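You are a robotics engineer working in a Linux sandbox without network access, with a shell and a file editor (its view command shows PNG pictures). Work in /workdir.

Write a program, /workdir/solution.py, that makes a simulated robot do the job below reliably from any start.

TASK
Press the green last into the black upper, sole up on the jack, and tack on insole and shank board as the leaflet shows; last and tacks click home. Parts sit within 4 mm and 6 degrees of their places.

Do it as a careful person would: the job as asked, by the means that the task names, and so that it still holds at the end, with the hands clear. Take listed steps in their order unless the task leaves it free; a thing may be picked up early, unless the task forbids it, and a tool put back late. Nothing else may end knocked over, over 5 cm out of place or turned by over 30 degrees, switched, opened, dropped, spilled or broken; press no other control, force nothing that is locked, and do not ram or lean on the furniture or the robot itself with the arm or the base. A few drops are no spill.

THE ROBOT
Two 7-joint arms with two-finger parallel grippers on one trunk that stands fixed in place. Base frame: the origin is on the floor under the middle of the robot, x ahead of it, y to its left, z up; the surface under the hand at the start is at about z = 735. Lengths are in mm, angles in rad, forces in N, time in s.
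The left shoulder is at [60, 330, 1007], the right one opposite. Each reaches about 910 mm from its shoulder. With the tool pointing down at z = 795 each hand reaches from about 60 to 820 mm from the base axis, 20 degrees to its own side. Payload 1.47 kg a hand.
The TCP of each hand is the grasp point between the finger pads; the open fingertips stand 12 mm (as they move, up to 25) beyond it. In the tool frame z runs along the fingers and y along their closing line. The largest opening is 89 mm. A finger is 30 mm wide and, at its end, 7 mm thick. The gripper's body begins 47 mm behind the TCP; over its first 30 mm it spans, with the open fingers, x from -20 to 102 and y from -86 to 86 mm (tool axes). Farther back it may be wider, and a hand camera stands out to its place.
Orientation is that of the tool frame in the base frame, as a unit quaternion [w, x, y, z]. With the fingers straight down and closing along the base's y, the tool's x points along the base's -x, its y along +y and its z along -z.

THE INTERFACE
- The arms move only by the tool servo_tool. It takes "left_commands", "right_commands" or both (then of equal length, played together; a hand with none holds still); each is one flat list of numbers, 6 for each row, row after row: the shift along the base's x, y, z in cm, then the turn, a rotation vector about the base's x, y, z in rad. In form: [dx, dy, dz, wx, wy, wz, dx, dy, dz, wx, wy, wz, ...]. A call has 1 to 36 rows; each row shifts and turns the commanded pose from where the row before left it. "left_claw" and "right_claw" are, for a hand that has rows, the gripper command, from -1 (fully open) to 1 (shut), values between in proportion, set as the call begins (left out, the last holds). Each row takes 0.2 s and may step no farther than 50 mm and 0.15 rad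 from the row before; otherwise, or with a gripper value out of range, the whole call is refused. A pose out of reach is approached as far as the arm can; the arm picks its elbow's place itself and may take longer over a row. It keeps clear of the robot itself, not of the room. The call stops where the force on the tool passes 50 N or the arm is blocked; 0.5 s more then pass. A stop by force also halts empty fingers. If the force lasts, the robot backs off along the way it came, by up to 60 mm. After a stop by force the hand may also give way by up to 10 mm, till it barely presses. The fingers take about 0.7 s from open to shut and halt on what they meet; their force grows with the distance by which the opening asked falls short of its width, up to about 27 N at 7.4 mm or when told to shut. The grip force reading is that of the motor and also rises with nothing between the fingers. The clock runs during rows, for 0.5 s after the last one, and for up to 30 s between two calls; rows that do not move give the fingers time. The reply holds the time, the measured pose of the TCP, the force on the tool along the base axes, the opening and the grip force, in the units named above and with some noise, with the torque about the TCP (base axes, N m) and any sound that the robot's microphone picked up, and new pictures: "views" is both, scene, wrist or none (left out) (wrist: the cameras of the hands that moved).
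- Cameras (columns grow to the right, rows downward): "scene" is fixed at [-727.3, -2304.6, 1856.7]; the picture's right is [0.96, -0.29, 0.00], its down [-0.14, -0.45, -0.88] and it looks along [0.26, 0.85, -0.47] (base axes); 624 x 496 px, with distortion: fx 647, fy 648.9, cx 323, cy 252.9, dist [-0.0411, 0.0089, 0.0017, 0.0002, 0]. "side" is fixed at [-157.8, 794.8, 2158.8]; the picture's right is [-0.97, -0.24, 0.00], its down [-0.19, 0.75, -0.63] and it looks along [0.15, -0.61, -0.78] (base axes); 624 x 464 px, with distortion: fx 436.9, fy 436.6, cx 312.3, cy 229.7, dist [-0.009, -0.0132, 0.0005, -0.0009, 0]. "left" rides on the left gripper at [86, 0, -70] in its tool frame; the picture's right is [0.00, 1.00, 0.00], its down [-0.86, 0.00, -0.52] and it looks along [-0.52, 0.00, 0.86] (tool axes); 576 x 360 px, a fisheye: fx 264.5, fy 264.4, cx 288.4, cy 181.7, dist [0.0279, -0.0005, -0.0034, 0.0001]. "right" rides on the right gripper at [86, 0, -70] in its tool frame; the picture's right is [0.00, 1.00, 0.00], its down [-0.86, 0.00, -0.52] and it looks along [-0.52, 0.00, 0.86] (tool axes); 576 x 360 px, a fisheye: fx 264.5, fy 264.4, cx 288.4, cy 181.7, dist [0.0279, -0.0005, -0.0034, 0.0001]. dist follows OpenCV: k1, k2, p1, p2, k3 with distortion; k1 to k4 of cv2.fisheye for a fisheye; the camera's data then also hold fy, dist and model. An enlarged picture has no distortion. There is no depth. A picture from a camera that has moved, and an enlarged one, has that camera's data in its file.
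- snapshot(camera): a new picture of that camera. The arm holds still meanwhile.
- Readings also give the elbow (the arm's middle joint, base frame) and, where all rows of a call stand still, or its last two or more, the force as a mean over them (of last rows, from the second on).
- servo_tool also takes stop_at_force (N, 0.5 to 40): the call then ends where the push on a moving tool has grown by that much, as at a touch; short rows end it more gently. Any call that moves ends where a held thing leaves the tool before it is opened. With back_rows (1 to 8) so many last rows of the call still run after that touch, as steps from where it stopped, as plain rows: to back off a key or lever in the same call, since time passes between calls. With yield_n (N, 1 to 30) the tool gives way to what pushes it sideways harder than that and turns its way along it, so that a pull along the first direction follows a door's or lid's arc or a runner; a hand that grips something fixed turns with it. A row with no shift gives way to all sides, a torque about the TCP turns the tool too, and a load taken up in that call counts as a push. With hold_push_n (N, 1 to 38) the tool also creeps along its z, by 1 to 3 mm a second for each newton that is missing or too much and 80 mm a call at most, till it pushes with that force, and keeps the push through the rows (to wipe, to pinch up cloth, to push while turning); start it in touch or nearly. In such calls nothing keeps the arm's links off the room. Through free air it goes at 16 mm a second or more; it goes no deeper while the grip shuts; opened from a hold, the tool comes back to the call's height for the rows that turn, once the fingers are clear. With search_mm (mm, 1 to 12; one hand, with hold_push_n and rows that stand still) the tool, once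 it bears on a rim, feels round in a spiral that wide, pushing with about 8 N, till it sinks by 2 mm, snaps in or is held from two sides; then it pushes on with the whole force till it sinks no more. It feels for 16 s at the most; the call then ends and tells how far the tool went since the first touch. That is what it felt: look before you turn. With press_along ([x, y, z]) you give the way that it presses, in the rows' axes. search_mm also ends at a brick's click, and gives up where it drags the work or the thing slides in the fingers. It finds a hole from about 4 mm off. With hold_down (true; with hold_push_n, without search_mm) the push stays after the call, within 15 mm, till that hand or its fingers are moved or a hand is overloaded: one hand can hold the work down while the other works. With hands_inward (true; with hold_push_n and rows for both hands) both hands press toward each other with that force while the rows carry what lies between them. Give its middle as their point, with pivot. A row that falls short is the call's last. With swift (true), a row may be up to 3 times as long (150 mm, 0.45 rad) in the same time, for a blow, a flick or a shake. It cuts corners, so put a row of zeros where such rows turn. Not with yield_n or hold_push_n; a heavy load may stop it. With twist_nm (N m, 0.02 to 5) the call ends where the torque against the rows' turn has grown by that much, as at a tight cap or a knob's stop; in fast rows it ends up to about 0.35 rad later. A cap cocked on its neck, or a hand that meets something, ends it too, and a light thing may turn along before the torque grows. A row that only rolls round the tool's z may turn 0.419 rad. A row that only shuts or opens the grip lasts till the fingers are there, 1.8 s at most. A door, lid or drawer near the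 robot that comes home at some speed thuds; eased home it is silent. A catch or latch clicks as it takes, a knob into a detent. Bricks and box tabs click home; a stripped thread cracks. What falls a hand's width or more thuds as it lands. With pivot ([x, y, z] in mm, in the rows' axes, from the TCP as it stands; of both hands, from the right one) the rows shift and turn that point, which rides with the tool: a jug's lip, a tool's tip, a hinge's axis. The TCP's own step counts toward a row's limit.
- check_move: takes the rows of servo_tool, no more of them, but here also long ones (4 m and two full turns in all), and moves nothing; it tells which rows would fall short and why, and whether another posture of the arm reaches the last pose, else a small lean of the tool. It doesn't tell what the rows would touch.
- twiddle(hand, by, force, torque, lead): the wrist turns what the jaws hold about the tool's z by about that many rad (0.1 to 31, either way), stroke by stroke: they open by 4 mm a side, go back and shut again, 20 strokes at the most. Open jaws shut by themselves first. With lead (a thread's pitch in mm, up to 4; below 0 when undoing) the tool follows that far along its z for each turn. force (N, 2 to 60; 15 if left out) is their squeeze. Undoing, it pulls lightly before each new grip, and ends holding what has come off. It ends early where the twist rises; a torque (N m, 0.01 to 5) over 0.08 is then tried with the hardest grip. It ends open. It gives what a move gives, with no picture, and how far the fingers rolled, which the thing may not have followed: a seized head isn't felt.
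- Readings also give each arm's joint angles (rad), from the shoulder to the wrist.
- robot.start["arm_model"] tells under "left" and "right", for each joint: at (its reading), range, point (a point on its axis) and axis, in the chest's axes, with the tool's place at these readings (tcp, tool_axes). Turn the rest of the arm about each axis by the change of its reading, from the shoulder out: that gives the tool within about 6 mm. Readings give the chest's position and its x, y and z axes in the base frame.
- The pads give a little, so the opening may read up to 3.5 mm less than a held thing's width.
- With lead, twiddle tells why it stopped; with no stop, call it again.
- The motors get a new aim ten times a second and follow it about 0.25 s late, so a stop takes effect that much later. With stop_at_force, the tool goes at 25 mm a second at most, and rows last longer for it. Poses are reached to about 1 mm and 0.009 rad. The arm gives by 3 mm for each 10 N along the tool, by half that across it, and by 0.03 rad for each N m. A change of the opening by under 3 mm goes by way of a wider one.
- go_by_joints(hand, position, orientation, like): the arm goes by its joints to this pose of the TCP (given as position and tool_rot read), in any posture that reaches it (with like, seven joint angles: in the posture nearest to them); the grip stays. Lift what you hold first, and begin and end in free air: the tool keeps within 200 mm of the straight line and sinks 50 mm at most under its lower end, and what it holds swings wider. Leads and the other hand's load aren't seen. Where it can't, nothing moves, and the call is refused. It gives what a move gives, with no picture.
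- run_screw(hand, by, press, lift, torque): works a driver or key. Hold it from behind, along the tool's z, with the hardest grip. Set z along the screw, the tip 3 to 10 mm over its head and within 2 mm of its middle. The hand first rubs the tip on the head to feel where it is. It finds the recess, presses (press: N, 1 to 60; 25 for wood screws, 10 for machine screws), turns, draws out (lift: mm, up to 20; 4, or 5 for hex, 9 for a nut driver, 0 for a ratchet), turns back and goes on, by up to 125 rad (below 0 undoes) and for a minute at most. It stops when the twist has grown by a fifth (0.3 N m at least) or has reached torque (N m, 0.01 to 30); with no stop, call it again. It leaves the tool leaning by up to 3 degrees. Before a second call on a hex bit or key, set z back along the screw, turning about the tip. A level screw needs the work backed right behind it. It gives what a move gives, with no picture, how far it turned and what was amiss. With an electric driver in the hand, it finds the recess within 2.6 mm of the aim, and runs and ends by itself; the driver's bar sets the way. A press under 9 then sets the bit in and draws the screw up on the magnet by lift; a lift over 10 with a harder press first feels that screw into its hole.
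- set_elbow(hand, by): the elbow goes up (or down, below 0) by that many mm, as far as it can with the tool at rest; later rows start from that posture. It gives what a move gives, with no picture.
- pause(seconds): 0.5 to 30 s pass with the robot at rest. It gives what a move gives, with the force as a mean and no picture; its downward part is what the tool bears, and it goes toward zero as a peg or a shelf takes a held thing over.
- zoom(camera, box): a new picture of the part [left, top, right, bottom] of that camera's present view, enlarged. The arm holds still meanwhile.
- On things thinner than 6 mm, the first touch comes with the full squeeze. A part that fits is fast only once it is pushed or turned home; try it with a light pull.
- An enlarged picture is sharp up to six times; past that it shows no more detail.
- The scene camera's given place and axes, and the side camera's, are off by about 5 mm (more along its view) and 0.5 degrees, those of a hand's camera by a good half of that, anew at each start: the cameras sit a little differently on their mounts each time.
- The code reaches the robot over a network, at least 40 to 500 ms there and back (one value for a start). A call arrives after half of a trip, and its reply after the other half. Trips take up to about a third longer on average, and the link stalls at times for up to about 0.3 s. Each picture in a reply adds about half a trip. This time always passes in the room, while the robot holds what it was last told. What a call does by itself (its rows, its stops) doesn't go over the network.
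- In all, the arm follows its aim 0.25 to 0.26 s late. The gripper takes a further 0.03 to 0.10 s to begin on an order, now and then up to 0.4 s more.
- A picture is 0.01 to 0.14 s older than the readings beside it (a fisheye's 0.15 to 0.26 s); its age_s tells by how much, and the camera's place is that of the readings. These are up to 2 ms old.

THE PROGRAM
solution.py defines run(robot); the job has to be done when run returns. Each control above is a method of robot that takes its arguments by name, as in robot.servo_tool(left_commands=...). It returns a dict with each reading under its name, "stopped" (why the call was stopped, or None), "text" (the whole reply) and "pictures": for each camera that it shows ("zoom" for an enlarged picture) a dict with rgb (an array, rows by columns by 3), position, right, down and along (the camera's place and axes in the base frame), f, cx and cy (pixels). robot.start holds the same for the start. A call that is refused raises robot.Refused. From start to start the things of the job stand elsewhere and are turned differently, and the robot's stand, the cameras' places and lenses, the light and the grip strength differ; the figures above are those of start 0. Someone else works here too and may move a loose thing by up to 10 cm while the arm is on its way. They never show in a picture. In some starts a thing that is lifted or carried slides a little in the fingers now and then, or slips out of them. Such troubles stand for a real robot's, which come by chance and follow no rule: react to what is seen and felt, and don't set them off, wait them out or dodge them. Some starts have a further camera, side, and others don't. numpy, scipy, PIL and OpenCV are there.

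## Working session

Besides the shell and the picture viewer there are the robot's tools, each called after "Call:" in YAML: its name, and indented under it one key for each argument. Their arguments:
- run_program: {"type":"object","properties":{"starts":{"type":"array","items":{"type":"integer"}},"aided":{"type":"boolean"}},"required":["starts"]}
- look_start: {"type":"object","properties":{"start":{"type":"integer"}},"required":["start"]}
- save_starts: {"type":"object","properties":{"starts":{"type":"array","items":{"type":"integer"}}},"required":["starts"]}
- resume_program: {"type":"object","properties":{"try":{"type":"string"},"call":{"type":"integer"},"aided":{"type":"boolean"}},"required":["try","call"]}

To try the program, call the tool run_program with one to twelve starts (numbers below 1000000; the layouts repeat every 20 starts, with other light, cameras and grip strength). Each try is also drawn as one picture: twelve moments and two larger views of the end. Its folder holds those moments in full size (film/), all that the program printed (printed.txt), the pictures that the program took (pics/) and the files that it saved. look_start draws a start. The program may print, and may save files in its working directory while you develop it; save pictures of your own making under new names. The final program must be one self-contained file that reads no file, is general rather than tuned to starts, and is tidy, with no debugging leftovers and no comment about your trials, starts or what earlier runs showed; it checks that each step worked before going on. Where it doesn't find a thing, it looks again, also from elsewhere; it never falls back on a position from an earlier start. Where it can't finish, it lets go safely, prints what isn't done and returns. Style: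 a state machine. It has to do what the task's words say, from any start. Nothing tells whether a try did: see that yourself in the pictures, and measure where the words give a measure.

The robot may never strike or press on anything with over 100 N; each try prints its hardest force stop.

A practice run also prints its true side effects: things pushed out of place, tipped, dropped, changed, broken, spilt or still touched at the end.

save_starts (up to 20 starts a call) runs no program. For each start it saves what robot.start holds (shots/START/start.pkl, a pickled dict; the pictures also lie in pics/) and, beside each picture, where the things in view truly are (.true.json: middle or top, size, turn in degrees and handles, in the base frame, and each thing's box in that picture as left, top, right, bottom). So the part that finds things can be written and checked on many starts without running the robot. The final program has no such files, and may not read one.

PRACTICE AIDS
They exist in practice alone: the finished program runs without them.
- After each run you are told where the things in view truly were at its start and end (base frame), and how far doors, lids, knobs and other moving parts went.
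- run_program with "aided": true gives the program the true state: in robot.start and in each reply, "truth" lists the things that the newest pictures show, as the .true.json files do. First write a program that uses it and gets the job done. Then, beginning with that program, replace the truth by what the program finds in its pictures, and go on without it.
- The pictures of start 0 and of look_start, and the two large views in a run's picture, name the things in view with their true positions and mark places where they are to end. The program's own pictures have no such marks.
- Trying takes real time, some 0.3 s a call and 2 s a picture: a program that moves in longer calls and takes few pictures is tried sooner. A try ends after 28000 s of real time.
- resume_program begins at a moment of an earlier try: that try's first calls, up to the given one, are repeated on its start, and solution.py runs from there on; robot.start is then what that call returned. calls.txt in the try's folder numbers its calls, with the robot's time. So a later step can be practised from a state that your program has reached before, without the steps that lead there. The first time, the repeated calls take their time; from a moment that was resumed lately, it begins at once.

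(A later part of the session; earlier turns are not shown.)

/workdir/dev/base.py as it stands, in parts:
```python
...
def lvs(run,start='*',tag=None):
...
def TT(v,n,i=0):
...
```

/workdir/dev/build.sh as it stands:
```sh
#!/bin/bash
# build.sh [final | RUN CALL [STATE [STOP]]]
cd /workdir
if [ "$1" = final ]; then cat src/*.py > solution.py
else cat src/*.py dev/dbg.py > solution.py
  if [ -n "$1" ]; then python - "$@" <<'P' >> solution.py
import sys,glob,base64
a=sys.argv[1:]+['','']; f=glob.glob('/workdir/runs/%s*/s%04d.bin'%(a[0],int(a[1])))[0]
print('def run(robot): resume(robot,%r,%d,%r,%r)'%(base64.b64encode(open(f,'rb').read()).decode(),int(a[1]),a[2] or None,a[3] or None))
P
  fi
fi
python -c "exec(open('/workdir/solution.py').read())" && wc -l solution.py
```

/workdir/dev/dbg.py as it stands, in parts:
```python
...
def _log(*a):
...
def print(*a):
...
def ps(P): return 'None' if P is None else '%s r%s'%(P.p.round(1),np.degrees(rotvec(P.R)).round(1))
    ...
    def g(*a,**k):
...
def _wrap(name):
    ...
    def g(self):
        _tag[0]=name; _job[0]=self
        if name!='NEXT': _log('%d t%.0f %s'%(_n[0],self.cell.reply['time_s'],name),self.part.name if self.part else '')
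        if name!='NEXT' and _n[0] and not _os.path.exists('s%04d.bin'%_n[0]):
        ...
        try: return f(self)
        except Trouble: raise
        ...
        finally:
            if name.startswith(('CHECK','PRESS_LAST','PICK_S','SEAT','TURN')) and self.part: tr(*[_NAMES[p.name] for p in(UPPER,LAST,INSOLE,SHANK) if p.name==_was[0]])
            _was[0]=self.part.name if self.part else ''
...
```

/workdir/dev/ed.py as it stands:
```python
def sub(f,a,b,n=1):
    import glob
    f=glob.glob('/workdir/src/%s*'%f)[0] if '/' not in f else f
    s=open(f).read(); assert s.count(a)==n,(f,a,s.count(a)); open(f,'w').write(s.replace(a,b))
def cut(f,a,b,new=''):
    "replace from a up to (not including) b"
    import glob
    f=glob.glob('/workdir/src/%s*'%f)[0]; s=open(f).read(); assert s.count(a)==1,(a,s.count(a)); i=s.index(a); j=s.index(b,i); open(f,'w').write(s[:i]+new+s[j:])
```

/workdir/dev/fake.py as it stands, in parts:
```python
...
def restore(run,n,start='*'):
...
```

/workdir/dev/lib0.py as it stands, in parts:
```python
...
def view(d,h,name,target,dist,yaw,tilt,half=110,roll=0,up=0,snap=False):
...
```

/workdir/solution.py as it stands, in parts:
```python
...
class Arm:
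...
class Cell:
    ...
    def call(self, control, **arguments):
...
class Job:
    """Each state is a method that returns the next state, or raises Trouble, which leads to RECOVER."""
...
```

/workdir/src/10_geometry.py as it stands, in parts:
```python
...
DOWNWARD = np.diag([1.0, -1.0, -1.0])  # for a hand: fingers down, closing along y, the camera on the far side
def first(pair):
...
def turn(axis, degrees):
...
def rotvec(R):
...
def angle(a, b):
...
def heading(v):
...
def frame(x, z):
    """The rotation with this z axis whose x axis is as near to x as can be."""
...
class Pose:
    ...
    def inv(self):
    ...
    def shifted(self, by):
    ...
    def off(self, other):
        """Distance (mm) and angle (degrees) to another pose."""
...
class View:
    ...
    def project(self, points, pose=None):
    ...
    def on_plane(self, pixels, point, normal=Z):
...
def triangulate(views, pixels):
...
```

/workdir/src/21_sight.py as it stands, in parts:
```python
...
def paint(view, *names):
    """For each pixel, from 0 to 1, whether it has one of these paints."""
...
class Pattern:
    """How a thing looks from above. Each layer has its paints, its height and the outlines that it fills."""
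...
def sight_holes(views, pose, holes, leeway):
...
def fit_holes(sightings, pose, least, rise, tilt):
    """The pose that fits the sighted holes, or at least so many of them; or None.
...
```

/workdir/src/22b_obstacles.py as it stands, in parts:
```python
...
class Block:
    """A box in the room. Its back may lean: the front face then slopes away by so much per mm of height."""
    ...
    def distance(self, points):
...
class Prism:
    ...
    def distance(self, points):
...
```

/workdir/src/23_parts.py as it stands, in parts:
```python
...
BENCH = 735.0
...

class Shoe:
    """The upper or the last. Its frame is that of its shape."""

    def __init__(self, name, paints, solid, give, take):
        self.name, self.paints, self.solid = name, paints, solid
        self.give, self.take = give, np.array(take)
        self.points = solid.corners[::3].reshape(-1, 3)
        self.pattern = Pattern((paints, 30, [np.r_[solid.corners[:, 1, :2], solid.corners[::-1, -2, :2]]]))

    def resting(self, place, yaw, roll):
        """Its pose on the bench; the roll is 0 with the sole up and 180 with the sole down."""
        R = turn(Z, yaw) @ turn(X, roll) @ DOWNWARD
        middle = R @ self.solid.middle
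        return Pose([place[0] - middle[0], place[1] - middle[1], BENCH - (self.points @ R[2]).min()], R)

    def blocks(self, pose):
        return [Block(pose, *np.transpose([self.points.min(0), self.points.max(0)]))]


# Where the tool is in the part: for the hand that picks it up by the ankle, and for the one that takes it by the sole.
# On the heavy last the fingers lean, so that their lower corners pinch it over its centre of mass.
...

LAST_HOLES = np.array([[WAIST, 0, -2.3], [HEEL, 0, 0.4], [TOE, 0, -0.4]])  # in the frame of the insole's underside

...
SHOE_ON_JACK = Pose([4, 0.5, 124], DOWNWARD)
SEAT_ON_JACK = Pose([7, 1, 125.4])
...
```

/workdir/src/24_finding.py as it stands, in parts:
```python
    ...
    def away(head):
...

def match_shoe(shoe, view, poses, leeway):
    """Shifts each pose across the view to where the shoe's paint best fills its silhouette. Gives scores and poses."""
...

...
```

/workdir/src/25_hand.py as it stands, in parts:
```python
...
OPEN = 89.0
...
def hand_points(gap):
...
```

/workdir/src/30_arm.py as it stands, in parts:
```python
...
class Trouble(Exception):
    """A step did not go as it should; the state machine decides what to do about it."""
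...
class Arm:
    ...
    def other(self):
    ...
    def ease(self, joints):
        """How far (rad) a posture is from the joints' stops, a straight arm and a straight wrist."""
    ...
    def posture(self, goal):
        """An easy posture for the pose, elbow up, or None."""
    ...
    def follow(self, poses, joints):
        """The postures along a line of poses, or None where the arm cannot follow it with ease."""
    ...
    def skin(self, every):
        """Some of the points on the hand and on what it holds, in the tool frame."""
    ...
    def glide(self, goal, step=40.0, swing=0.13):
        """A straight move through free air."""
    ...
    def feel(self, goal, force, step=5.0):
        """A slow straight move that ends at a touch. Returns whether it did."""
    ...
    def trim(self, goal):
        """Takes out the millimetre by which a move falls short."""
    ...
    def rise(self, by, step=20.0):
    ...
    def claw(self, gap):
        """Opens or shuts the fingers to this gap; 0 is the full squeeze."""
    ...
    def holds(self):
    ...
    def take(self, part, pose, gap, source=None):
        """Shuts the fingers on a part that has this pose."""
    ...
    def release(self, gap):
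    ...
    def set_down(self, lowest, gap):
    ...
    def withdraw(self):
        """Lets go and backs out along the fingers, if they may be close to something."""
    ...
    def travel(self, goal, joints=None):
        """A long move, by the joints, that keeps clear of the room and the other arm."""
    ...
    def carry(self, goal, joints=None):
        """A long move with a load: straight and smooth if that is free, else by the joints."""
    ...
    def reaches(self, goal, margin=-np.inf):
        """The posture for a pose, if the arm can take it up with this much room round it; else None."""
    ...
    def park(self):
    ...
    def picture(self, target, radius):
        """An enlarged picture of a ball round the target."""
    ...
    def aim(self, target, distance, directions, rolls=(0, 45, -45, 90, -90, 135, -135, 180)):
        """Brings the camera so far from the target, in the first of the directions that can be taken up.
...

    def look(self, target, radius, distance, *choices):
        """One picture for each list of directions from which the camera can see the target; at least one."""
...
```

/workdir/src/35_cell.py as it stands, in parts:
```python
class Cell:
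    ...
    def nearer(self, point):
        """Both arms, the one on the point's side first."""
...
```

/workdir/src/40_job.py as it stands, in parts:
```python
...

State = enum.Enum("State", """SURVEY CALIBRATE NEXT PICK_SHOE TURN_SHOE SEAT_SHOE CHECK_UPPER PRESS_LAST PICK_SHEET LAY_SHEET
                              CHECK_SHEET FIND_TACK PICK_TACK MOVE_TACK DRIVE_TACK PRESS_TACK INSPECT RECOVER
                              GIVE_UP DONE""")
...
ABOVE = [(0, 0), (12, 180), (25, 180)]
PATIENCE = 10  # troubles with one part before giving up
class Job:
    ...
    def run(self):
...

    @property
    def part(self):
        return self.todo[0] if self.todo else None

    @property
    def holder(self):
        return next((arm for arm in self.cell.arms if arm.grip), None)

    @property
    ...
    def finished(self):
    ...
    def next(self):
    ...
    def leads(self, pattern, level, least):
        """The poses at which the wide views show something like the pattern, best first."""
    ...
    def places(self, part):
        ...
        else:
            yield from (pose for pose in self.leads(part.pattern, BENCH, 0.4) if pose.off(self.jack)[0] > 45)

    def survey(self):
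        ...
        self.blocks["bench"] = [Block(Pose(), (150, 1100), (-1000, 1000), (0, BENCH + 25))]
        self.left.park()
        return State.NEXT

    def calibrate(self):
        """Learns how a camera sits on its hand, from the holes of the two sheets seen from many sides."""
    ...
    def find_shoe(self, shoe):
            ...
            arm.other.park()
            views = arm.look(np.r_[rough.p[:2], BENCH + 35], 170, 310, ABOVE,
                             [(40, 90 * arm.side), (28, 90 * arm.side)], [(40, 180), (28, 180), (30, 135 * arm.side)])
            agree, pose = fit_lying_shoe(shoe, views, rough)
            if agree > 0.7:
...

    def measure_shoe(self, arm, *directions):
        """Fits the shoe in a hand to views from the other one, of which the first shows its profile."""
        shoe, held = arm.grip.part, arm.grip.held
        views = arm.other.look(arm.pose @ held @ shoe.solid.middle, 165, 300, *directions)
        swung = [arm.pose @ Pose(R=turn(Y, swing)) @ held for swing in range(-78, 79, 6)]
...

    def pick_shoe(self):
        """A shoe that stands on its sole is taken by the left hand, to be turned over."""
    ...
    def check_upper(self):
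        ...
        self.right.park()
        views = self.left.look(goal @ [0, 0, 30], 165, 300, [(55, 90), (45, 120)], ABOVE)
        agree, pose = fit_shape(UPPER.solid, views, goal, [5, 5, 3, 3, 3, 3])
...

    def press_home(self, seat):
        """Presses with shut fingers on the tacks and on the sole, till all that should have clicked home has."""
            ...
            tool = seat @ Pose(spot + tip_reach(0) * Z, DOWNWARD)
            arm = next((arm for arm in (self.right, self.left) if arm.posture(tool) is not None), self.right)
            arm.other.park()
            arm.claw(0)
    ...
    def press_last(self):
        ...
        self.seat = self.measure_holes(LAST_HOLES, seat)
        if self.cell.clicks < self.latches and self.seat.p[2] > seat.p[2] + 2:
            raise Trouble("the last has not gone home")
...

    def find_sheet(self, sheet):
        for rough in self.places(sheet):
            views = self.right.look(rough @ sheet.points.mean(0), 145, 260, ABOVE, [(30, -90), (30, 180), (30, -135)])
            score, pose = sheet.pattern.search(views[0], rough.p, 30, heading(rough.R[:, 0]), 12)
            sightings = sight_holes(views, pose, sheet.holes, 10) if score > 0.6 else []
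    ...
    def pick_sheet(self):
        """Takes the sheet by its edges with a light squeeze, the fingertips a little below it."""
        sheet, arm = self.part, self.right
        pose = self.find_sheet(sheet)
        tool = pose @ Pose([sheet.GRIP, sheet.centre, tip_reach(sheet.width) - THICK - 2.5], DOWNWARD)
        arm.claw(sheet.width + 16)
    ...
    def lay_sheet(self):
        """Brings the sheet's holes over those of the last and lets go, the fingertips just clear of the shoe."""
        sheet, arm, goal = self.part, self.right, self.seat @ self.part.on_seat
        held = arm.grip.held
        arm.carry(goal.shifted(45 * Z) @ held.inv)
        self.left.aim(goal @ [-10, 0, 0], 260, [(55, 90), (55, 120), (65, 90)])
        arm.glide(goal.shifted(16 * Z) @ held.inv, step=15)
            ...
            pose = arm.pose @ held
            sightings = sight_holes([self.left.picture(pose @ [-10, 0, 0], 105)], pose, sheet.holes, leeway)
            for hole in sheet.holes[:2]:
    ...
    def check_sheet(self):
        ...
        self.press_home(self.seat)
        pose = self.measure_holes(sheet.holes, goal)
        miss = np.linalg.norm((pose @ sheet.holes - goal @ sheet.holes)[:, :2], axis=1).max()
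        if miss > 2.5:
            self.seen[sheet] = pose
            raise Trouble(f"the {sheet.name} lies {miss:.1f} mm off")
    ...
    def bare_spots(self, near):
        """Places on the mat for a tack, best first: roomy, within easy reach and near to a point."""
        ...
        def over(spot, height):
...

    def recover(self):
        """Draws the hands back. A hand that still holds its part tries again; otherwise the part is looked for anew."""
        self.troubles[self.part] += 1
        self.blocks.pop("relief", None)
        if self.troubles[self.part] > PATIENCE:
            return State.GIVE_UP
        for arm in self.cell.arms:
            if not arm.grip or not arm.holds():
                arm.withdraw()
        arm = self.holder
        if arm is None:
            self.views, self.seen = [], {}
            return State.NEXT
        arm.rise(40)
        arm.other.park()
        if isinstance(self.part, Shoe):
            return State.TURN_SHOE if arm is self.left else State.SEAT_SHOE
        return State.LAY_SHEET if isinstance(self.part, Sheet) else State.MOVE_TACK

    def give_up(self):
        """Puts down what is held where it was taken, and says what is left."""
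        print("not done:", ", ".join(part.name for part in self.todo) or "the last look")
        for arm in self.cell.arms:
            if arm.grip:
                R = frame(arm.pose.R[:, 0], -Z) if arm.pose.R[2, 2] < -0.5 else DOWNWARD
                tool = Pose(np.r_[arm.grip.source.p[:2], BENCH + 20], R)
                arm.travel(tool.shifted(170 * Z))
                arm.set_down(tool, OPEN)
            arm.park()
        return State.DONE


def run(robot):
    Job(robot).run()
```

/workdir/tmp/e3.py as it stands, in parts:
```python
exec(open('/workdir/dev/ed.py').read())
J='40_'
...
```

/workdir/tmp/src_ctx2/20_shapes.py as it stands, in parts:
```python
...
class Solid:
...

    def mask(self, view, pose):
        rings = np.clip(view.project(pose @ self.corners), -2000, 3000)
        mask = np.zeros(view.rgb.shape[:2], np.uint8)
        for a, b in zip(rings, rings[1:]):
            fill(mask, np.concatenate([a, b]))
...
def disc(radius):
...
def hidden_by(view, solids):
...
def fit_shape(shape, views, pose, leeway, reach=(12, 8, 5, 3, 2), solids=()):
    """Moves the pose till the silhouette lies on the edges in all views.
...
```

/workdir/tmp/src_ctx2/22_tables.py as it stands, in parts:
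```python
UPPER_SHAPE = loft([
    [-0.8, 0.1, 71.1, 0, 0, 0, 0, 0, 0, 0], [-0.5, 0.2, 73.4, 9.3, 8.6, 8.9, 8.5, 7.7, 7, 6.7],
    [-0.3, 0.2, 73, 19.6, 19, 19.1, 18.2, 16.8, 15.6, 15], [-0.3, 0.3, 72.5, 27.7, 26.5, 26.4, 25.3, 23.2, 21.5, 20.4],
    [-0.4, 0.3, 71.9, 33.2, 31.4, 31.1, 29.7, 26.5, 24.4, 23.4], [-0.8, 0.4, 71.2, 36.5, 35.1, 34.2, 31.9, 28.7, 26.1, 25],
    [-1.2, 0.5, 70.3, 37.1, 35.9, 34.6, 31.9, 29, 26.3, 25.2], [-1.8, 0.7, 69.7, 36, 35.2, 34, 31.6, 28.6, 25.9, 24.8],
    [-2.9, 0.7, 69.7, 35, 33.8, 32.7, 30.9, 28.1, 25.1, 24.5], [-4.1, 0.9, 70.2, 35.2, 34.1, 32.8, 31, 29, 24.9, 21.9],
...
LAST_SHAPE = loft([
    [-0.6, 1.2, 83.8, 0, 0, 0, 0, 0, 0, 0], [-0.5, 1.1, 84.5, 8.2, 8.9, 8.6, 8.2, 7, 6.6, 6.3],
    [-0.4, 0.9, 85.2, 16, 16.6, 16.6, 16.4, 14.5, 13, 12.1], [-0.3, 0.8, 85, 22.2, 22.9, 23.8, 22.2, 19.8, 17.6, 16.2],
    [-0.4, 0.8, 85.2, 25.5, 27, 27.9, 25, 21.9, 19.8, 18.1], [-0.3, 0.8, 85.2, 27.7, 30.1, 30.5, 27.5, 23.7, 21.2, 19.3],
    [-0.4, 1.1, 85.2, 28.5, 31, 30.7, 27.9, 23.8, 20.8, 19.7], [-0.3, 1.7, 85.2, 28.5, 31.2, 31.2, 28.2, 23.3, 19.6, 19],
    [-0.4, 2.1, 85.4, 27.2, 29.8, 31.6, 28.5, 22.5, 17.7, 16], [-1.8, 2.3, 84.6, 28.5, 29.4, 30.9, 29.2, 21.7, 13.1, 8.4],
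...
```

```bash
cd /workdir && python - <<'E'
exec(open('dev/ed.py').read())
# parts: grips
cut('23_','class Shoe:','    def resting(','''class Shoe:
    """The upper or the last. Its frame is that of its shape."""

    def __init__(self, name, paints, solid, ankle, sole):
        self.name, self.paints, self.solid = name, paints, solid
        self.points = solid.corners[::3].reshape(-1, 3)
        self.pattern = Pattern((paints, 30, [np.r_[solid.corners[:, 1, :2], solid.corners[::-1, -2, :2]]]))
        ends = [Pose(R=turn(Z, end)) for end in (0, 180)]
        self.sole_grips = [Pose(sole, turn(Y, lean)) @ Pose(-20 * Z) @ end for end in ends for lean in (0, 12, 24, 36, -15)]
        self.other_grips = [grip @ end for end in ends for grip in (
            ankle @ Pose(R=DOWNWARD), Pose([24, 10, 32], turn(X, 90)), Pose([24, -14, 32], turn(X, -90)))]

''')
cut('23_','# Where the tool is in the part','LAST_HOLES =','''# A shoe is taken by the ankle or across the instep to be turned over, and by the sole to be put on the jack.
# On the heavy last the fingers lean, so that their lower corners pinch it over its centre of mass.
UPPER = Shoe("upper", ("black", "dark"), UPPER_SHAPE, ankle=Pose([-35, -2, 62]), sole=(-15, -3, 25))
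LAST = Shoe("last", ("green",), LAST_SHAPE, ankle=Pose([-27, 0, 61], turn(Y, 12)), sole=(-24, -1, 21.5))

''')
cut('40_','    def pick_shoe(self):','    def press_home(self','''    def seating(self, arm, held, tips=(0,)):
        """The tool's pose that puts a held shoe on the jack, tipped by the first of these angles within reach; or None."""
        for tip in tips:
            tool = self.jack @ SHOE_ON_JACK @ Pose(40 * Z, turn(Y, tip)) @ Pose(-40 * Z) @ held.inv
            if all(arm.posture(tool.shifted(height * Z)) is not None for height in (120, 0)):
                return tool
        return None

    def sole_grips(self, arm, shoe):
        """The grips by the sole with which the arm can put the shoe on the jack, even if it tips in the fingers."""
        return (grip for grip in shoe.sole_grips if all(self.seating(arm, grip.inv, [tip]) for tip in (-6, 6)))

    def shoe_ways(self, shoe, pose):
        """The arms and grips that come at the shoe from above, the steepest first."""
        for steep in (15, 35, 55):
            ways = itertools.chain(itertools.product(self.cell.arms, shoe.other_grips),
                                   ((arm, grip) for arm in self.cell.nearer(pose.p) for grip in self.sole_grips(arm, shoe)))
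            yield from ((arm, grip) for arm, grip in ways if steep - 20 <= angle((pose @ grip).R[:, 2], -Z) < steep)

    def pick_shoe(self):
        """Takes the shoe however it lies. Unless that is by the sole, it has to be turned over."""
        shoe = self.part
        pose = self.find_shoe(shoe)
        for arm, grip in self.shoe_ways(shoe, pose):
            tool, without = pose @ grip, (shoe, "bench")
            before = tool @ Pose(-70 * Z)
            joints = arm.posture(before)
            if joints is not None and arm.follow([tool], joints) and self.cell.distance(tool @ hand_points(OPEN), without).min() > 1:
                break
        else:
            raise Trouble(f"the fingers cannot get at the {shoe.name}")
        arm.other.park()
        arm.claw(OPEN)
        arm.travel(before, joints)
        agree, now = fit_shape(shoe.solid, [arm.picture(pose.p, 170)], pose, [4, 4, 0.3, 0.3, 0.3, 3], reach=(8, 4, 3))
        if agree < 0.45 or now.off(pose)[0] > 6:
            raise Trouble(f"the {shoe.name} has been moved")
        if arm.feel(tool, 6, step=8):
            raise Trouble(f"the fingers met something on their way to the {shoe.name}")
        arm.take(shoe, pose, 0)
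        del self.blocks[shoe]
        arm.rise(np.clip(930 - arm.pose.p[2], 70, 120))
        return self.with_shoe(arm)

    def with_shoe(self, arm):
        return State.SEAT_SHOE if arm.grip.held.R[2, 2] > 0.3 else State.TURN_SHOE

    def handover(self, giver, shoe):
        """Where to hold the shoe out, with the fingers over and under it, and the grip for the other hand."""
        (x, y, _), side, held = giver.grip.source.p, giver.side, giver.grip.held
        attitudes = turn(X, -90 * side), turn(Y, 180) @ turn(X, -90 * side), DOWNWARD, turn(Z, 180) @ DOWNWARD
        grips = list(self.sole_grips(giver.other, shoe))
        for R, z, y, x in itertools.product(attitudes, (960, 990), (y - 70 * side, 90, 30), (np.clip(x, 420, 520), 470)):
            offer = Pose([x, y, z], R)
            if (R @ held.R[2])[1] * side < -0.3 and giver.reaches(offer @ held.inv, 20) is not None:
                for grip in grips:
                    if all(giver.other.posture(offer @ grip @ Pose(-back * Z)) is not None for back in (0, 90)):
                        return offer, grip
        raise Trouble(f"there is no room to turn the {shoe.name} over")

    def turn_shoe(self):
        """One hand holds the shoe out, and the other one takes it by the sole."""
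        shoe, giver = self.part, self.holder
        taker, source, toward = giver.other, giver.grip.source, -giver.side
        offer, grip = self.handover(giver, shoe)
        giver.carry(offer @ giver.grip.held.inv)
        taker.claw(OPEN)
        self.measure_shoe(giver, [(25, 90 * toward), (38, 90 * toward)], [(75, 90 * toward), (62, 90 * toward), (70, 120 * toward)])
        if (giver.pose @ giver.grip.held).off(offer)[1] > 5:
            giver.glide(offer @ giver.grip.held.inv, step=15, swing=0.06)
        pose = giver.pose @ giver.grip.held
        taker.travel(pose @ grip @ Pose(-80 * Z))
        if taker.feel(pose @ grip, 6, step=8):
            raise Trouble(f"the {taker.name} hand met the {shoe.name} too soon")
        taker.take(shoe, pose, 0, source)
        giver.release(OPEN)
        giver.glide(giver.pose @ Pose(-110 * Z), step=25)
        giver.park()
        return State.SEAT_SHOE

    def seat_shoe(self):
        """Lowers the upper onto the jack, or the last into the upper till the fingers meet its rim."""
        shoe, arm = self.part, self.holder

        def seating():
            tool = self.seating(arm, arm.grip.held, (0, 5, -5, 10, -10, 15, -15, 22, -22))
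            if tool is None:
                raise Trouble(f"the {shoe.name} cannot be held level over the jack")
            return tool

        arm.carry(seating().shifted(120 * Z))
        self.measure_shoe(arm, *([(tilt, -azimuth * arm.side) for tilt, azimuth in directions]
                                 for directions in ([(80, 90), (68, 90)], [(50, 90), (50, 120)])))
        tool = seating()
        arm.glide(tool.shifted(110 * Z), step=15, swing=0.06)
        arm.trim(tool.shifted(110 * Z))
        arm.feel(tool.shifted(-4 * Z), 4, step=6)
        short = arm.pose.p[2] - tool.p[2]
        if short > (8 if shoe is UPPER else 34) + angle((tool @ arm.grip.held).R[:, 2], -Z):
            raise Trouble(f"the {shoe.name} met something {short:.0f} mm over its seat")
        arm.release(OPEN)
        self.blocks["shoe"] = UPPER.blocks(self.jack @ SHOE_ON_JACK)
        arm.glide(arm.pose @ Pose(-70 * Z), step=20)
        return State.CHECK_JACK if shoe is UPPER else State.PRESS_LAST

    def check_jack(self):
        """Sees what is on the jack by now. A last that fell may have landed in the upper, or knocked it off."""
        goal = self.jack @ SHOE_ON_JACK
        self.right.park()
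        views = self.left.look(goal @ [0, 0, 30], 165, 300, [(55, 90), (45, 120)], ABOVE)
        agree, pose = fit_shape(UPPER.solid, views, goal, [5, 5, 3, 3, 3, 3])
        if agree < 0.55 or max(pose.off(goal)) > 6:
            if self.blocks.pop("shoe", None):
                self.todo = [UPPER] + [part for part in self.todo if part is not UPPER]
                raise Trouble("the upper does not sit on the jack")
            return State.PICK_SHOE
        self.blocks["shoe"] = UPPER.blocks(goal)
        if self.part is UPPER:
            return self.finished()
        return State.PRESS_LAST if self.measure_holes(LAST_HOLES, self.jack @ SEAT_ON_JACK) else State.PICK_SHOE

    def measure_holes(self, holes, pose):
        """The pose of the last or of a sheet on it, by its holes as seen from above and from the side; or None."""
        target, arm = pose @ [-10, 0, 0], self.worker
        views = arm.look(target, 105, 220, ABOVE) + arm.other.look(target, 105, 260, arm.other.beside(50))
        return fit_holes(sight_holes(views, pose, holes, 9), pose, len(holes) + 1, rise=4, tilt=1.5)

''')
sub('40_','SEAT_SHOE CHECK_UPPER PRESS_LAST','SEAT_SHOE CHECK_JACK PRESS_LAST')
sub('40_','''    @property
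    def placed(self):''','''    @property
    def worker(self):
        """The arm that works at the jack: the right one, on the side of the sheets, if it reaches there with ease."""
        tool = Pose(self.jack @ [-30, 0, 220], DOWNWARD)
        return self.right if self.right.posture(tool) is not None else self.left

    @property
    def placed(self):''')
sub('40_','''        if self.cell.clicks < self.latches and self.seat.p[2] > seat.p[2] + 2:''','''        if self.seat is None or self.cell.clicks < self.latches and self.seat.p[2] > seat.p[2] + 2:''')
sub('40_','''        pose = self.measure_holes(sheet.holes, goal)
''','''        pose = self.measure_holes(sheet.holes, goal)
        if pose is None:
            raise Trouble(f"the holes of the {sheet.name} do not show where they should")
''')
sub('40_','''            arm = next((arm for arm in (self.right, self.left) if arm.posture(tool) is not None), self.right)
''','''            arm = self.worker if self.worker.posture(tool) is not None else self.worker.other
''')
sub('40_','''            views = self.right.look(rough @ sheet.points.mean(0), 145, 260, ABOVE, [(30, -90), (30, 180), (30, -135)])
''','''            views = arm.look(rough @ sheet.points.mean(0), 145, 260, ABOVE, arm.beside(30))
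''')
sub('40_','''    def find_sheet(self, sheet):''','''    def find_sheet(self, sheet, arm):''')
sub('40_','''        sheet, arm = self.part, self.right
        pose = self.find_sheet(sheet)
''','''        sheet, arm = self.part, self.worker
        arm.other.park()
        pose = self.find_sheet(sheet, arm)
''')
sub('40_','sheet, arm, goal = self.part, self.right, self.seat @ self.part.on_seat','sheet, arm, goal = self.part, self.holder, self.seat @ self.part.on_seat')
sub('40_','self.left.aim(goal @ [-10, 0, 0], 260, [(55, 90), (55, 120), (65, 90)])','arm.other.aim(goal @ [-10, 0, 0], 260, arm.other.beside(55))')
sub('40_','sight_holes([self.left.picture(pose @ [-10, 0, 0], 105)]','sight_holes([arm.other.picture(pose @ [-10, 0, 0], 105)]')
sub('40_','''        self.left.park()
        views = self.right.look(self.seat @ [-10, 0, 10], 115, 240, ABOVE, [(45, -90), (40, -135), (40, 180)])
        self.right.park()
''','''        arm = self.worker
        arm.other.park()
        views = arm.look(self.seat @ [-10, 0, 10], 115, 240, ABOVE, arm.beside(45))
        arm.park()
''')
sub('40_','''            views = arm.look(np.r_[rough.p[:2], BENCH + 35], 170, 310, ABOVE,
                             [(40, 90 * arm.side), (28, 90 * arm.side)], [(40, 180), (28, 180), (30, 135 * arm.side)])
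''','''            views = arm.look(np.r_[rough.p[:2], BENCH + 35], 170, 310, ABOVE, arm.beside(40), [(40, 180), (28, 180), (30, 0)])
''')
sub('40_','''self.measure_shoe(giver, [(25, 90 * toward), (38, 90 * toward)], [(75, 90 * toward), (62, 90 * toward), (70, 120 * toward)])''','self.measure_shoe(giver, 25, 75)')
sub('40_','taker, source, toward = giver.other, giver.grip.source, -giver.side','taker, source = giver.other, giver.grip.source')
cut('40_','        self.measure_shoe(arm, *([(tilt','        tool = seating()','        self.measure_shoe(arm, 80, 50)\n')
sub('40_','''    def measure_shoe(self, arm, *directions):''','''    def measure_shoe(self, arm, *tilts):''')
sub('40_','165, 300, *directions)','165, 300, *map(arm.other.beside, tilts))')
sub('40_','165, 300, [(55, 90), (45, 120)], ABOVE)','165, 300, self.left.beside(55), ABOVE)')
sub('30_','''    def look(self, target''','''    def beside(self, tilt):
        """Directions from the arm's own side, with about this tilt."""
        return [(tilt + by, azimuth * self.side) for azimuth in (90, 120, 150) for by in (0, 12 * np.sign(45 - tilt) or -12)]

    def look(self, target''')
cut('40_','    def recover(self):','def run(robot):','''    def recover(self):
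        """Draws the hands back. A hand that still holds its part tries again; otherwise the part is looked for anew."""
        self.troubles[self.part] += 1
        self.blocks.pop("relief", None)
        if self.troubles[self.part] > PATIENCE:
            return State.GIVE_UP
        for arm in self.cell.arms:
            if not arm.grip or not arm.holds():
                arm.withdraw()
        arm = self.holder
        if arm is None:
            self.views, self.seen = [], {}
            return State.CHECK_JACK if isinstance(self.part, Shoe) else State.NEXT
        if arm.other.grip:
            arm.withdraw()
            arm = arm.other
        with contextlib.suppress(Trouble):
            arm.rise(40)
        arm.other.park()
        if isinstance(self.part, Shoe):
            return self.with_shoe(arm)
        return State.LAY_SHEET if isinstance(self.part, Sheet) else State.MOVE_TACK

    def give_up(self):
        """Says what is left, puts down what is held and takes the hands away."""
        print("not done:", ", ".join(part.name for part in self.todo) or "the last look")
        for arm in self.cell.arms:
            if arm.grip:
                R = frame(arm.pose.R[:, 0], -Z) if arm.pose.R[2, 2] < -0.5 else DOWNWARD
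                level = BENCH - (arm.skin(1) @ R[2]).min()
                spots = itertools.chain([arm.grip.source.p], self.bare_spots(arm.pose.p))
                tools = (Pose([x, y, level], R) for x, y, _ in spots)
                with contextlib.suppress(Trouble, StopIteration):
                    tool = next(tool for tool in tools if arm.reaches(tool.shifted(45 * Z), 15) is not None)
                    arm.travel(tool.shifted(120 * Z))
                    arm.set_down(tool.shifted(-5 * Z), OPEN)
                arm.release(OPEN)
            with contextlib.suppress(Trouble):
                arm.park()
        return State.DONE


''')
E
grep -n "def fit_lying_shoe" -A16 src/24_finding.py | head -3; sed -n 1,60p dev/base.py | cut -c1-200
```

```text
191:def fit_lying_shoe(shoe, views, rough):
192-    """The shoe on the bench near a rough pose, whichever side it lies on. The first view is the one from above."""
193-    guesses = []
import pickle,glob,json,sys
import numpy as np
np.set_printoptions(precision=2,suppress=True,linewidth=200)
for _f in sorted(glob.glob('/workdir/src/*.py')): exec(compile(open(_f).read(),_f,'exec'))
def load(f): return pickle.load(open(f,'rb'))
def mount6(c): return Pose(c[:3],spin(c[3:6]))
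def grid(ims,cols,sc=1,out='/workdir/tmp/m.png'):
    ims=[cv2.resize(i,None,fx=sc,fy=sc,interpolation=cv2.INTER_AREA if sc<1 else cv2.INTER_CUBIC) for i in ims]
    H=max(i.shape[0] for i in ims);W=max(i.shape[1] for i in ims)
    ims=[cv2.copyMakeBorder(i,0,H-i.shape[0],0,W-i.shape[1],0) for i in ims]
    while len(ims)%cols: ims.append(np.zeros_like(ims[0]))
    cv2.imwrite(out,np.vstack([np.hstack(ims[i:i+cols]) for i in range(0,len(ims),cols)])[...,::-1])
def gam(rgb,g=.7): return (255*(rgb/255.)**g).astype(np.uint8)
def dots(im,uv,col=(255,0,0),r=1):
    for u in np.asarray(uv).reshape(-1,2):
        if np.abs(u).max()<1e4: cv2.circle(im,(int(round(u[0]*16)),int(round(u[1]*16))),int(r*16),col,-1,cv2.LINE_AA,4)
def qR(q): return Rotation.from_quat([q[1],q[2],q[3],q[0]]).as_matrix()
def tool(c,h): return Pose(c[h+'_position'],qR(c[h+'_tool_rot']))
def lv(run,n):
    f=glob.glob('/workdir/runs/%03d_*/v%04d.pkl'%(run,n))[0] if isinstance(run,int) else run
    d=load(f); v=View.__new__(View); v.__dict__.update(d); v.tones=None; v.rgb=cv2.imdecode(d['rgb'],1); v.given=Pose(*d['given']); v.pose=Pose(*d['pose']); v.hands=[Pose(*v.tools[v.arm][:2])@k for k 
def lvs(run,start='*',tag=None):
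    V=[lv(f,0) for f in sorted(glob.glob('/workdir/runs/%03d_start%s/v[0-9][0-9][0-9][0-9].pkl'%(run,start)))]
    return [v for v in V if tag is None or v.tag==tag]
def lab(im,t): im=np.ascontiguousarray(im); cv2.putText(im,str(t),(4,22),0,.8,(255,255,0),2); return im
def ps(P): return '%s r%s'%(P.p.round(1),np.degrees(rotvec(P.R)).round(1))
def psu(P): return '%s r%s'%(P.p.round(1),np.degrees(rotvec(P.R@DOWNWARD)).round(1))
DATA=[(17,1),(17,2),(17,3),(18,0),(18,6),(18,10),(18,15),(18,19),(18,12)]
def TT(v,n,i=0):
    t=v.truth[n][i]; return Pose(t['centre'],turn(Z,t['yaw']))
def cal(r,s,tag=None):
    M=load('/workdir/tmp/mounts.pkl'); V=lvs(r,s,tag)
    for v in V: v.pose=v.given@Pose(*M[r,s,v.arm])
    return V

def T6(t):
    "true tack pose (frame under head, x along pin)"
    e=np.radians(t['tilt']-90); a=np.radians(t['yaw']+90); d=np.array([np.cos(e)*np.cos(a),np.cos(e)*np.sin(a),np.sin(e)])
    return np.array(t['centre'],float),d
```

```bash
cd /workdir && python - <<'E'
exec(open('dev/ed.py').read())
sub('40_','''        if arm.other.grip:
            arm.withdraw()
            arm = arm.other
''','')
sub('40_','return State.SEAT_SHOE if arm.grip.held.R[2, 2] > 0.3 else State.TURN_SHOE','return State.SEAT_SHOE if arm.grip.held.inv.p[2] < 24 else State.TURN_SHOE')
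sub('30_','''for azimuth in (90, 120, 150) for by in (0, 12 * np.sign(45 - tilt) or -12)]''','''for azimuth in (90, 120, 150) for by in (0, -12, 12) if tilt + by < 85]''')
sub('23_','''        return [Block(pose, *np.transpose([self.points.min(0), self.points.max(0)]))]''','''        layers = [self.points[(low < self.points[:, 2]) & (self.points[:, 2] < high)] for low, high in ((-9, 45), (30, 65), (50, 99))]
        return [Block(pose, *np.transpose([points.min(0), points.max(0)])) for points in layers]''')
sub('40_','''            tool, without = pose @ grip, (shoe, "bench")
            before = tool @ Pose(-70 * Z)
            joints = arm.posture(before)
            if joints is not None and arm.follow([tool], joints) and self.cell.distance(tool @ hand_points(OPEN), without).min() > 1:
''','''            tool, before = pose @ grip, pose @ grip @ Pose(-70 * Z)
            joints, points = arm.posture(before), tool @ hand_points(OPEN)
            room = min(self.cell.distance(points, (shoe, "bench")).min() + 4, points[:, 2].min() - BENCH)
            if joints is not None and room > 2 and arm.follow([tool], joints):
''')
sub('40_','''            yield from (pose for pose in self.leads(part.pattern, BENCH, 0.4) if pose.off(self.jack)[0] > 45)
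''','''            yield from (pose for pose in self.leads(part.pattern, BENCH, 0.3) if pose.off(self.jack)[0] > 45)
        if self.troubles[part]:
            yield self.seat @ part.on_seat if isinstance(part, Sheet) else self.jack
''')
sub('40_','fit_lying_shoe','fit_loose_shoe')
s=open('src/24_finding.py').read(); i=s.index('def fit_lying_shoe')
open('src/24_finding.py','w').write(s[:i]+'''def fit_loose_shoe(shoe, views, rough):
    """The shoe near a rough pose, however it lies or leans."""
    middle = shoe.solid.middle

    def ranked(turns, near, leeway):
        poses = [Pose(near - R @ middle, R) for R in turns]
        for i, matches in enumerate(zip(*(match_shoe(shoe, view, poses, leeway) for view in views))):
            if len(views) > 1:
                pixels = [view.project(pose @ middle) for view, (_, pose) in zip(views, matches)]
                poses[i] = poses[i].shifted(triangulate(views, pixels) - near)
        scores = np.sum([[score for score, _ in match_shoe(shoe, view, poses, 3)] for view in views], axis=0)
        return [poses[i] for i in np.argsort(-scores)]

    yaws = heading(rough.R[:, 0]) + np.array([0, 20, -20, 180, 200, 160])
    turns = [turn(Z, yaw) @ turn(X, roll) for yaw in yaws for roll in range(0, 360, 45)]
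    best = 0.0, None
    for pose in ranked(turns, np.r_[rough.p[:2], BENCH + 45], 70)[:4]:
        for by in (18, 8):
            turns = [pose.R] + [pose.R @ turn(axis, way * by) for axis in (X, Y, Z) for way in (1, -1)]
            for _ in range(2):
                pose = ranked([pose.R @ turns[0].T @ R for R in turns], pose @ middle, 15)[0]
        best = max(best, fit_shape(shoe.solid, views, pose, [15, 15, 15, 10, 10, 10]), key=first)
        if best[0] > 0.78:
            break
    return best
''')
E
cat > dev/t_loose.py <<'E'
exec(open('/workdir/dev/base.py').read())
import time,re
run=int(sys.argv[1])
for d in sorted(glob.glob('/workdir/runs/%03d_start*'%run)):
    s=int(d.split('start')[1]); V=lvs(run,s,'PICK_SHOE')
    L=open(d+'/log.txt').read()
    for i in range(0,len(V)-3,4):
        v=V[i:i+3]
        if v[2].n-v[0].n>12: continue
        for shoe,nm in((UPPER,'moulded upper'),(LAST,'tack-holed last')):
            if nm not in v[0].truth: continue
            T=TT(v[0],nm)
            if np.linalg.norm(v[0].on_plane(v[0].centre,T.p)-T.p)>70: continue
            t=time.time(); a,p=fit_loose_shoe(shoe,v,Pose(T.p+[8,-6,-40],turn(Z,5)@T.R))
            print(s,shoe.name,'%.2f'%a,p@shoe.solid.middle-T.p,np.degrees(rotvec(p.R@T.R.T)),'%.1fs'%(time.time()-t))
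E
python dev/t_loose.py 27
```

```text
0 upper 0.80 [-0.46  1.59 -4.32] [-1.65 -2.46 -0.36] 12.5s
10 upper 0.91 [-0.71  1.21 -1.43] [-0.77 -0.45 -0.39] 10.3s
12 upper 0.87 [-0.95  0.89 -1.61] [ 0.14 -0.44 -0.25] 12.4s
12 last 0.85 [-0.71  0.51  0.7 ] [-0.1  -0.38  0.02] 10.8s
13 upper 0.84 [-1.6   0.55 -1.33] [-0.24 -0.88 -0.02] 14.0s
13 last 0.79 [-1.11  0.27  0.18] [ 0.28 -0.52 -0.39] 15.7s
14 upper 0.90 [-1.43  0.39 -1.11] [ 0.18 -0.44 -0.22] 11.7s
14 last 0.82 [-1.64  0.54  0.78] [ 0.17 -0.38  0.88] 9.6s
15 upper 0.90 [-0.88  0.39 -0.74] [ 0.17 -0.37 -0.04] 11.8s
15 last 0.85 [-0.81 -0.16  0.54] [ 0.23 -0.49  0.03] 16.3s
16 upper 0.88 [-1.24  0.54 -1.41] [-0.23 -0.53 -0.34] 12.5s
16 last 0.78 [-1.73  0.43  0.76] [-0.28 -0.35 -0.04] 23.3s
17 upper 0.87 [-1.5   0.57 -0.81] [ 0.25 -0.51  0.05] 11.6s
17 last 0.83 [-1.    0.23  0.29] [ 0.68 -0.46 -0.43] 13.5s
18 upper 0.88 [-0.84  0.86 -0.68] [ 0.73 -0.28  0.26] 11.3s
18 last 0.78 [-1.75  1.24  0.98] [-0.41 -0.27  0.56] 9.7s
19 upper 0.85 [-1.32  0.41 -1.44] [-0.2  -0.73 -0.5 ] 11.7s
19 last 0.79 [-1.15 -0.13  0.25] [ 0.6  -1.11 -0.26] 22.4s
4 upper 0.87 [-2.02  1.14 -1.08] [-0.25 -0.49  0.16] 11.7s
4 last 0.80 [-1.92  0.36  0.54] [-0.5  -0.26  0.61] 17.1s
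7 upper 0.83 [-1.14  0.96 -0.98] [-0.11 -0.58  0.12] 12.7s
7 last 0.77 [-1.67  0.24  0.44] [ 0.58 -0.36  0.01] 28.6s
```

```bash
cd /workdir && python - <<'E'
exec(open('dev/ed.py').read())
sub('20_','''    def mask(self, view, pose):
        rings = np.clip(view.project(pose @ self.corners), -2000, 3000)
        mask = np.zeros(view.rgb.shape[:2], np.uint8)
''','''    def mask(self, view, pose, shrink=1):
        rings = (np.clip(view.project(pose @ self.corners[::shrink]), -2000, 3000) + 0.5) / shrink - 0.5
        mask = np.zeros(np.array(view.rgb.shape[:2]) // shrink, np.uint8)
''')
s=open('src/24_finding.py').read(); i=s.index('def match_shoe'); j=s.index('def fit_loose_shoe')
open('src/24_finding.py','w').write(s[:i]+'''@functools.lru_cache(maxsize=4)
def shoe_share(shoe, view):
    """A quarter-size picture that is 1 where the view shows the shoe's paint, -1 where it does not and 0 on the hands."""
    share = (2 * paint(view, *shoe.paints) - 1) * (1 - hidden_by(view, view.hands))
    return cv2.resize(np.float32(share), None, fx=0.25, fy=0.25, interpolation=cv2.INTER_AREA)


def match_shoe(shoe, view, poses, leeway):
    """Shifts each pose across the view to where the shoe's paint best fills its silhouette. Gives scores and poses."""
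    matches = []
    for pose in poses:
        middle = pose @ shoe.solid.middle
        scale = view.scale(middle) / 4
        mask, pad = shoe.solid.mask(view, pose, 4), int(leeway * scale)
        ring = cv2.dilate(mask, disc(10 * scale)) - mask
        kernel = np.float32(mask / (2 * mask.sum() + 1) - ring / (2 * ring.sum() + 1))
        _, score, _, at = cv2.minMaxLoc(cv2.matchTemplate(np.pad(shoe_share(shoe, view), pad), kernel, cv2.TM_CCORR))
        found = view.on_plane(view.project(middle) + 4 * (np.array(at) - pad), middle, view.pose.R[:, 2])
        matches.append((score, pose.shifted(found - middle)))
    return matches


'''+s[j:])
sub('24_','best[0] > 0.78','best[0] > 0.75')
E
python dev/t_loose.py 27 | awk 'NR%2==1'
```

```text
0 upper 0.82 [-0.65  0.97 -1.  ] [-0.46 -0.81 -0.19] 7.9s
12 upper 0.88 [-0.97  0.86 -1.64] [ 0.14 -0.48 -0.27] 6.2s
13 upper 0.82 [-1.59  0.48 -1.39] [-0.11 -0.88 -0.03] 5.8s
14 upper 0.90 [-1.42  0.36 -1.12] [ 0.19 -0.44 -0.21] 6.5s
15 upper 0.90 [-0.9   0.39 -0.78] [ 0.08 -0.4  -0.02] 6.7s
16 upper 0.88 [-1.23  0.51 -1.42] [-0.19 -0.54 -0.35] 6.6s
17 upper 0.86 [-1.54  0.58 -0.84] [ 0.22 -0.54  0.05] 6.7s
18 upper 0.88 [-0.9   0.84 -0.81] [ 0.69 -0.34  0.26] 6.4s
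19 upper 0.86 [-1.32  0.4  -1.41] [-0.09 -0.76 -0.51] 6.3s
4 upper 0.87 [-2.01  1.14 -1.06] [-0.18 -0.49  0.14] 7.1s
7 upper 0.83 [-1.11  0.81 -1.08] [ 0.15 -0.59  0.12] 6.9s
```

```bash
cd /workdir && cat > tmp/t1.py <<'E'
exec(open('/workdir/dev/fake.py').read())
import time
for s in (0,17,12,14,7,18):
    L=open('runs/027_start%d/log.txt'%s).read()
    for n in re.findall(r'^(\d+) t\d+ TURN_SHOE',L,re.M)[:2]:
        job=restore(27,int(n),s); t=time.time()
        shoe=job.part; offer,grip=job.handover(job.left,shoe)
        print(s,job.jack.p[:2],shoe.name,job.worker.name,ps(offer),ps(grip),'%.1fs'%(time.time()-t),[[round(np.degrees(rotvec(g.R))[k]) for k in(1,2)] for g in job.sole_grips(job.right,shoe)])
E
python tmp/t1.py
```

```text
0 [655.34 105.69] upper left [520. 160. 960.] r[-90.   0.   0.] [-23.1  -3.    6.7] r[ 0. 24.  0.] 1.8s [[24, 0], [36, 0], [0, 176], [0, 171]]
17 [404.77 205.52] upper right [420. 272. 960.] r[-90.   0.   0.] [-15.  -3.   5.] r[0. 0. 0.] 1.6s [[0, 0], [12, 0], [24, 0], [36, 0], [0, 180], [0, 179], [0, 176], [0, 171]]
17 [404.77 205.52] last right [420.  402.6 960. ] r[-90.   0.   0.] [-24.   -1.    1.5] r[0. 0. 0.] 0.7s [[0, 0], [12, 0], [24, 0], [36, 0], [-15, 0], [0, 180], [0, 179], [0, 176], [0, 171], [0, 178]]
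12 [404.17  55.27] upper right [420.  127.2 960. ] r[-90.   0.   0.] [-15.  -3.   5.] r[0. 0. 0.] 1.5s [[0, 0], [12, 0], [24, 0], [36, 0], [-15, 0], [0, 180], [0, 179], [0, 176], [0, 171], [0, 178]]
12 [404.17  55.27] last right [420.  247.4 960. ] r[-90.   0.   0.] [-24.   -1.    1.5] r[0. 0. 0.] 1.8s [[0, 0], [12, 0], [24, 0], [36, 0], [-15, 0], [0, 180], [0, 179], [0, 176], [0, 171], [0, 178]]
14 [454.67   5.22] upper right [442.1  70.7 960. ] r[-90.   0.   0.] [-15.  -3.   5.] r[0. 0. 0.] 1.0s [[0, 0], [12, 0], [24, 0], [36, 0], [-15, 0], [0, 180], [0, 179], [0, 176], [0, 171], [0, 178]]
14 [454.67   5.22] last right [483.2 192.5 960. ] r[-90.   0.   0.] [-24.   -1.    1.5] r[0. 0. 0.] 1.6s [[0, 0], [12, 0], [24, 0], [36, 0], [-15, 0], [0, 180], [0, 179], [0, 176], [0, 171], [0, 178]]
7 [454.97 204.83] upper right [475.5 261.1 960. ] r[-90.   0.   0.] [-15.  -3.   5.] r[0. 0. 0.] 1.4s [[0, 0], [12, 0], [24, 0], [36, 0], [0, 180], [0, 179], [0, 176], [0, 171]]
7 [454.97 204.83] last right [420.2 389.4 960. ] r[-90.   0.   0.] [-24.   -1.    1.5] r[0. 0. 0.] 1.5s [[0, 0], [12, 0], [24, 0], [36, 0], [0, 180], [0, 179], [0, 176], [0, 171]]
18 [554.44  55.59] upper right [520.  118.6 960. ] r[-90.   0.   0.] [-15.  -3.   5.] r[0. 0. 0.] 1.0s [[0, 0], [12, 0], [24, 0], [36, 0], [0, 180], [0, 179], [0, 176], [0, 171]]
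18 [554.44  55.59] last right [520.  243.7 960. ] r[-90.   0.   0.] [-24.   -1.    1.5] r[0. 0. 0.] 1.2s [[0, 0], [12, 0], [24, 0], [36, 0], [0, 180], [0, 179], [0, 176], [0, 171]]
```

```bash
cd /workdir && cat > dev/drops.py <<'E'

# ---- practice drops
_play=Arm.play; _plan=None; _rng=None
def _dropping(self,poses,**o):
    global _plan,_rng
    job=_job[0]
    if self.grip and _plan is None:
        _rng=np.random.default_rng(int(abs(self.cell.robot.start['left_position'][0])*10)+SEED); _plan=[] if job.jack.p[0]>600 and SPARE0 else choose_drops(_rng)
        _log('practice drops',_plan)
    hit=[d for d in _plan or [] if self.grip and d[0]==self.grip.part.name and d[1]==_tag[0] and len(poses)>d[3]]
    if not hit or o: return _play(self,poses,**o)
    _plan.remove(hit[0]); k=max(1,int(hit[0][2]*len(poses)))
    _play(self,poses[:k])
    rows=[np.r_[(b.p-a.p)/10,rotvec(b.R@a.R.T)]*.5 for a,b in zip(poses[k-1:],poses[k:k+2])]+[np.zeros(6)]*5
    self.cell.call('servo_tool',**{self.name+'_commands':np.ravel(rows).tolist(),self.name+'_claw':-1})
    self.cell.call('pause',seconds=1)
    self.cell.call('servo_tool',**{self.name+'_commands':[0.]*6,self.name+'_claw':1-2*self.asked/OPEN})
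    job.troubles[job.part]-=.9
    return 'practice drop at %s'%self.pose.p.round()
Arm.play=_dropping
E
sed -i "s/if name.startswith(('CHECK','PRESS_LAST','PICK_S','SEAT','TURN')) and self.part/if name.startswith(('CHECK','PRESS_LAST','PICK_S','SEAT','TURN')) and self.part/" dev/dbg.py
dev/build.sh && cat dev/drops.py >> solution.py && cat >> solution.py <<'E'
SEED=1; SPARE0=True
def choose_drops(r):
    return [(n,str(r.choice(['TURN_SHOE','SEAT_SHOE'])),float(r.uniform(.25,1)),6) for n in('upper','last')]
_ps=Job.pick_sheet
Job.pick_sheet=lambda self: _ps(self) if self.jack.p[0]>600 else State.DONE
_ft=Job.find_tack
Job.find_tack=lambda self: _ft(self)
E
python -c "exec(open('solution.py').read())"
```

```text
2172 solution.py
```

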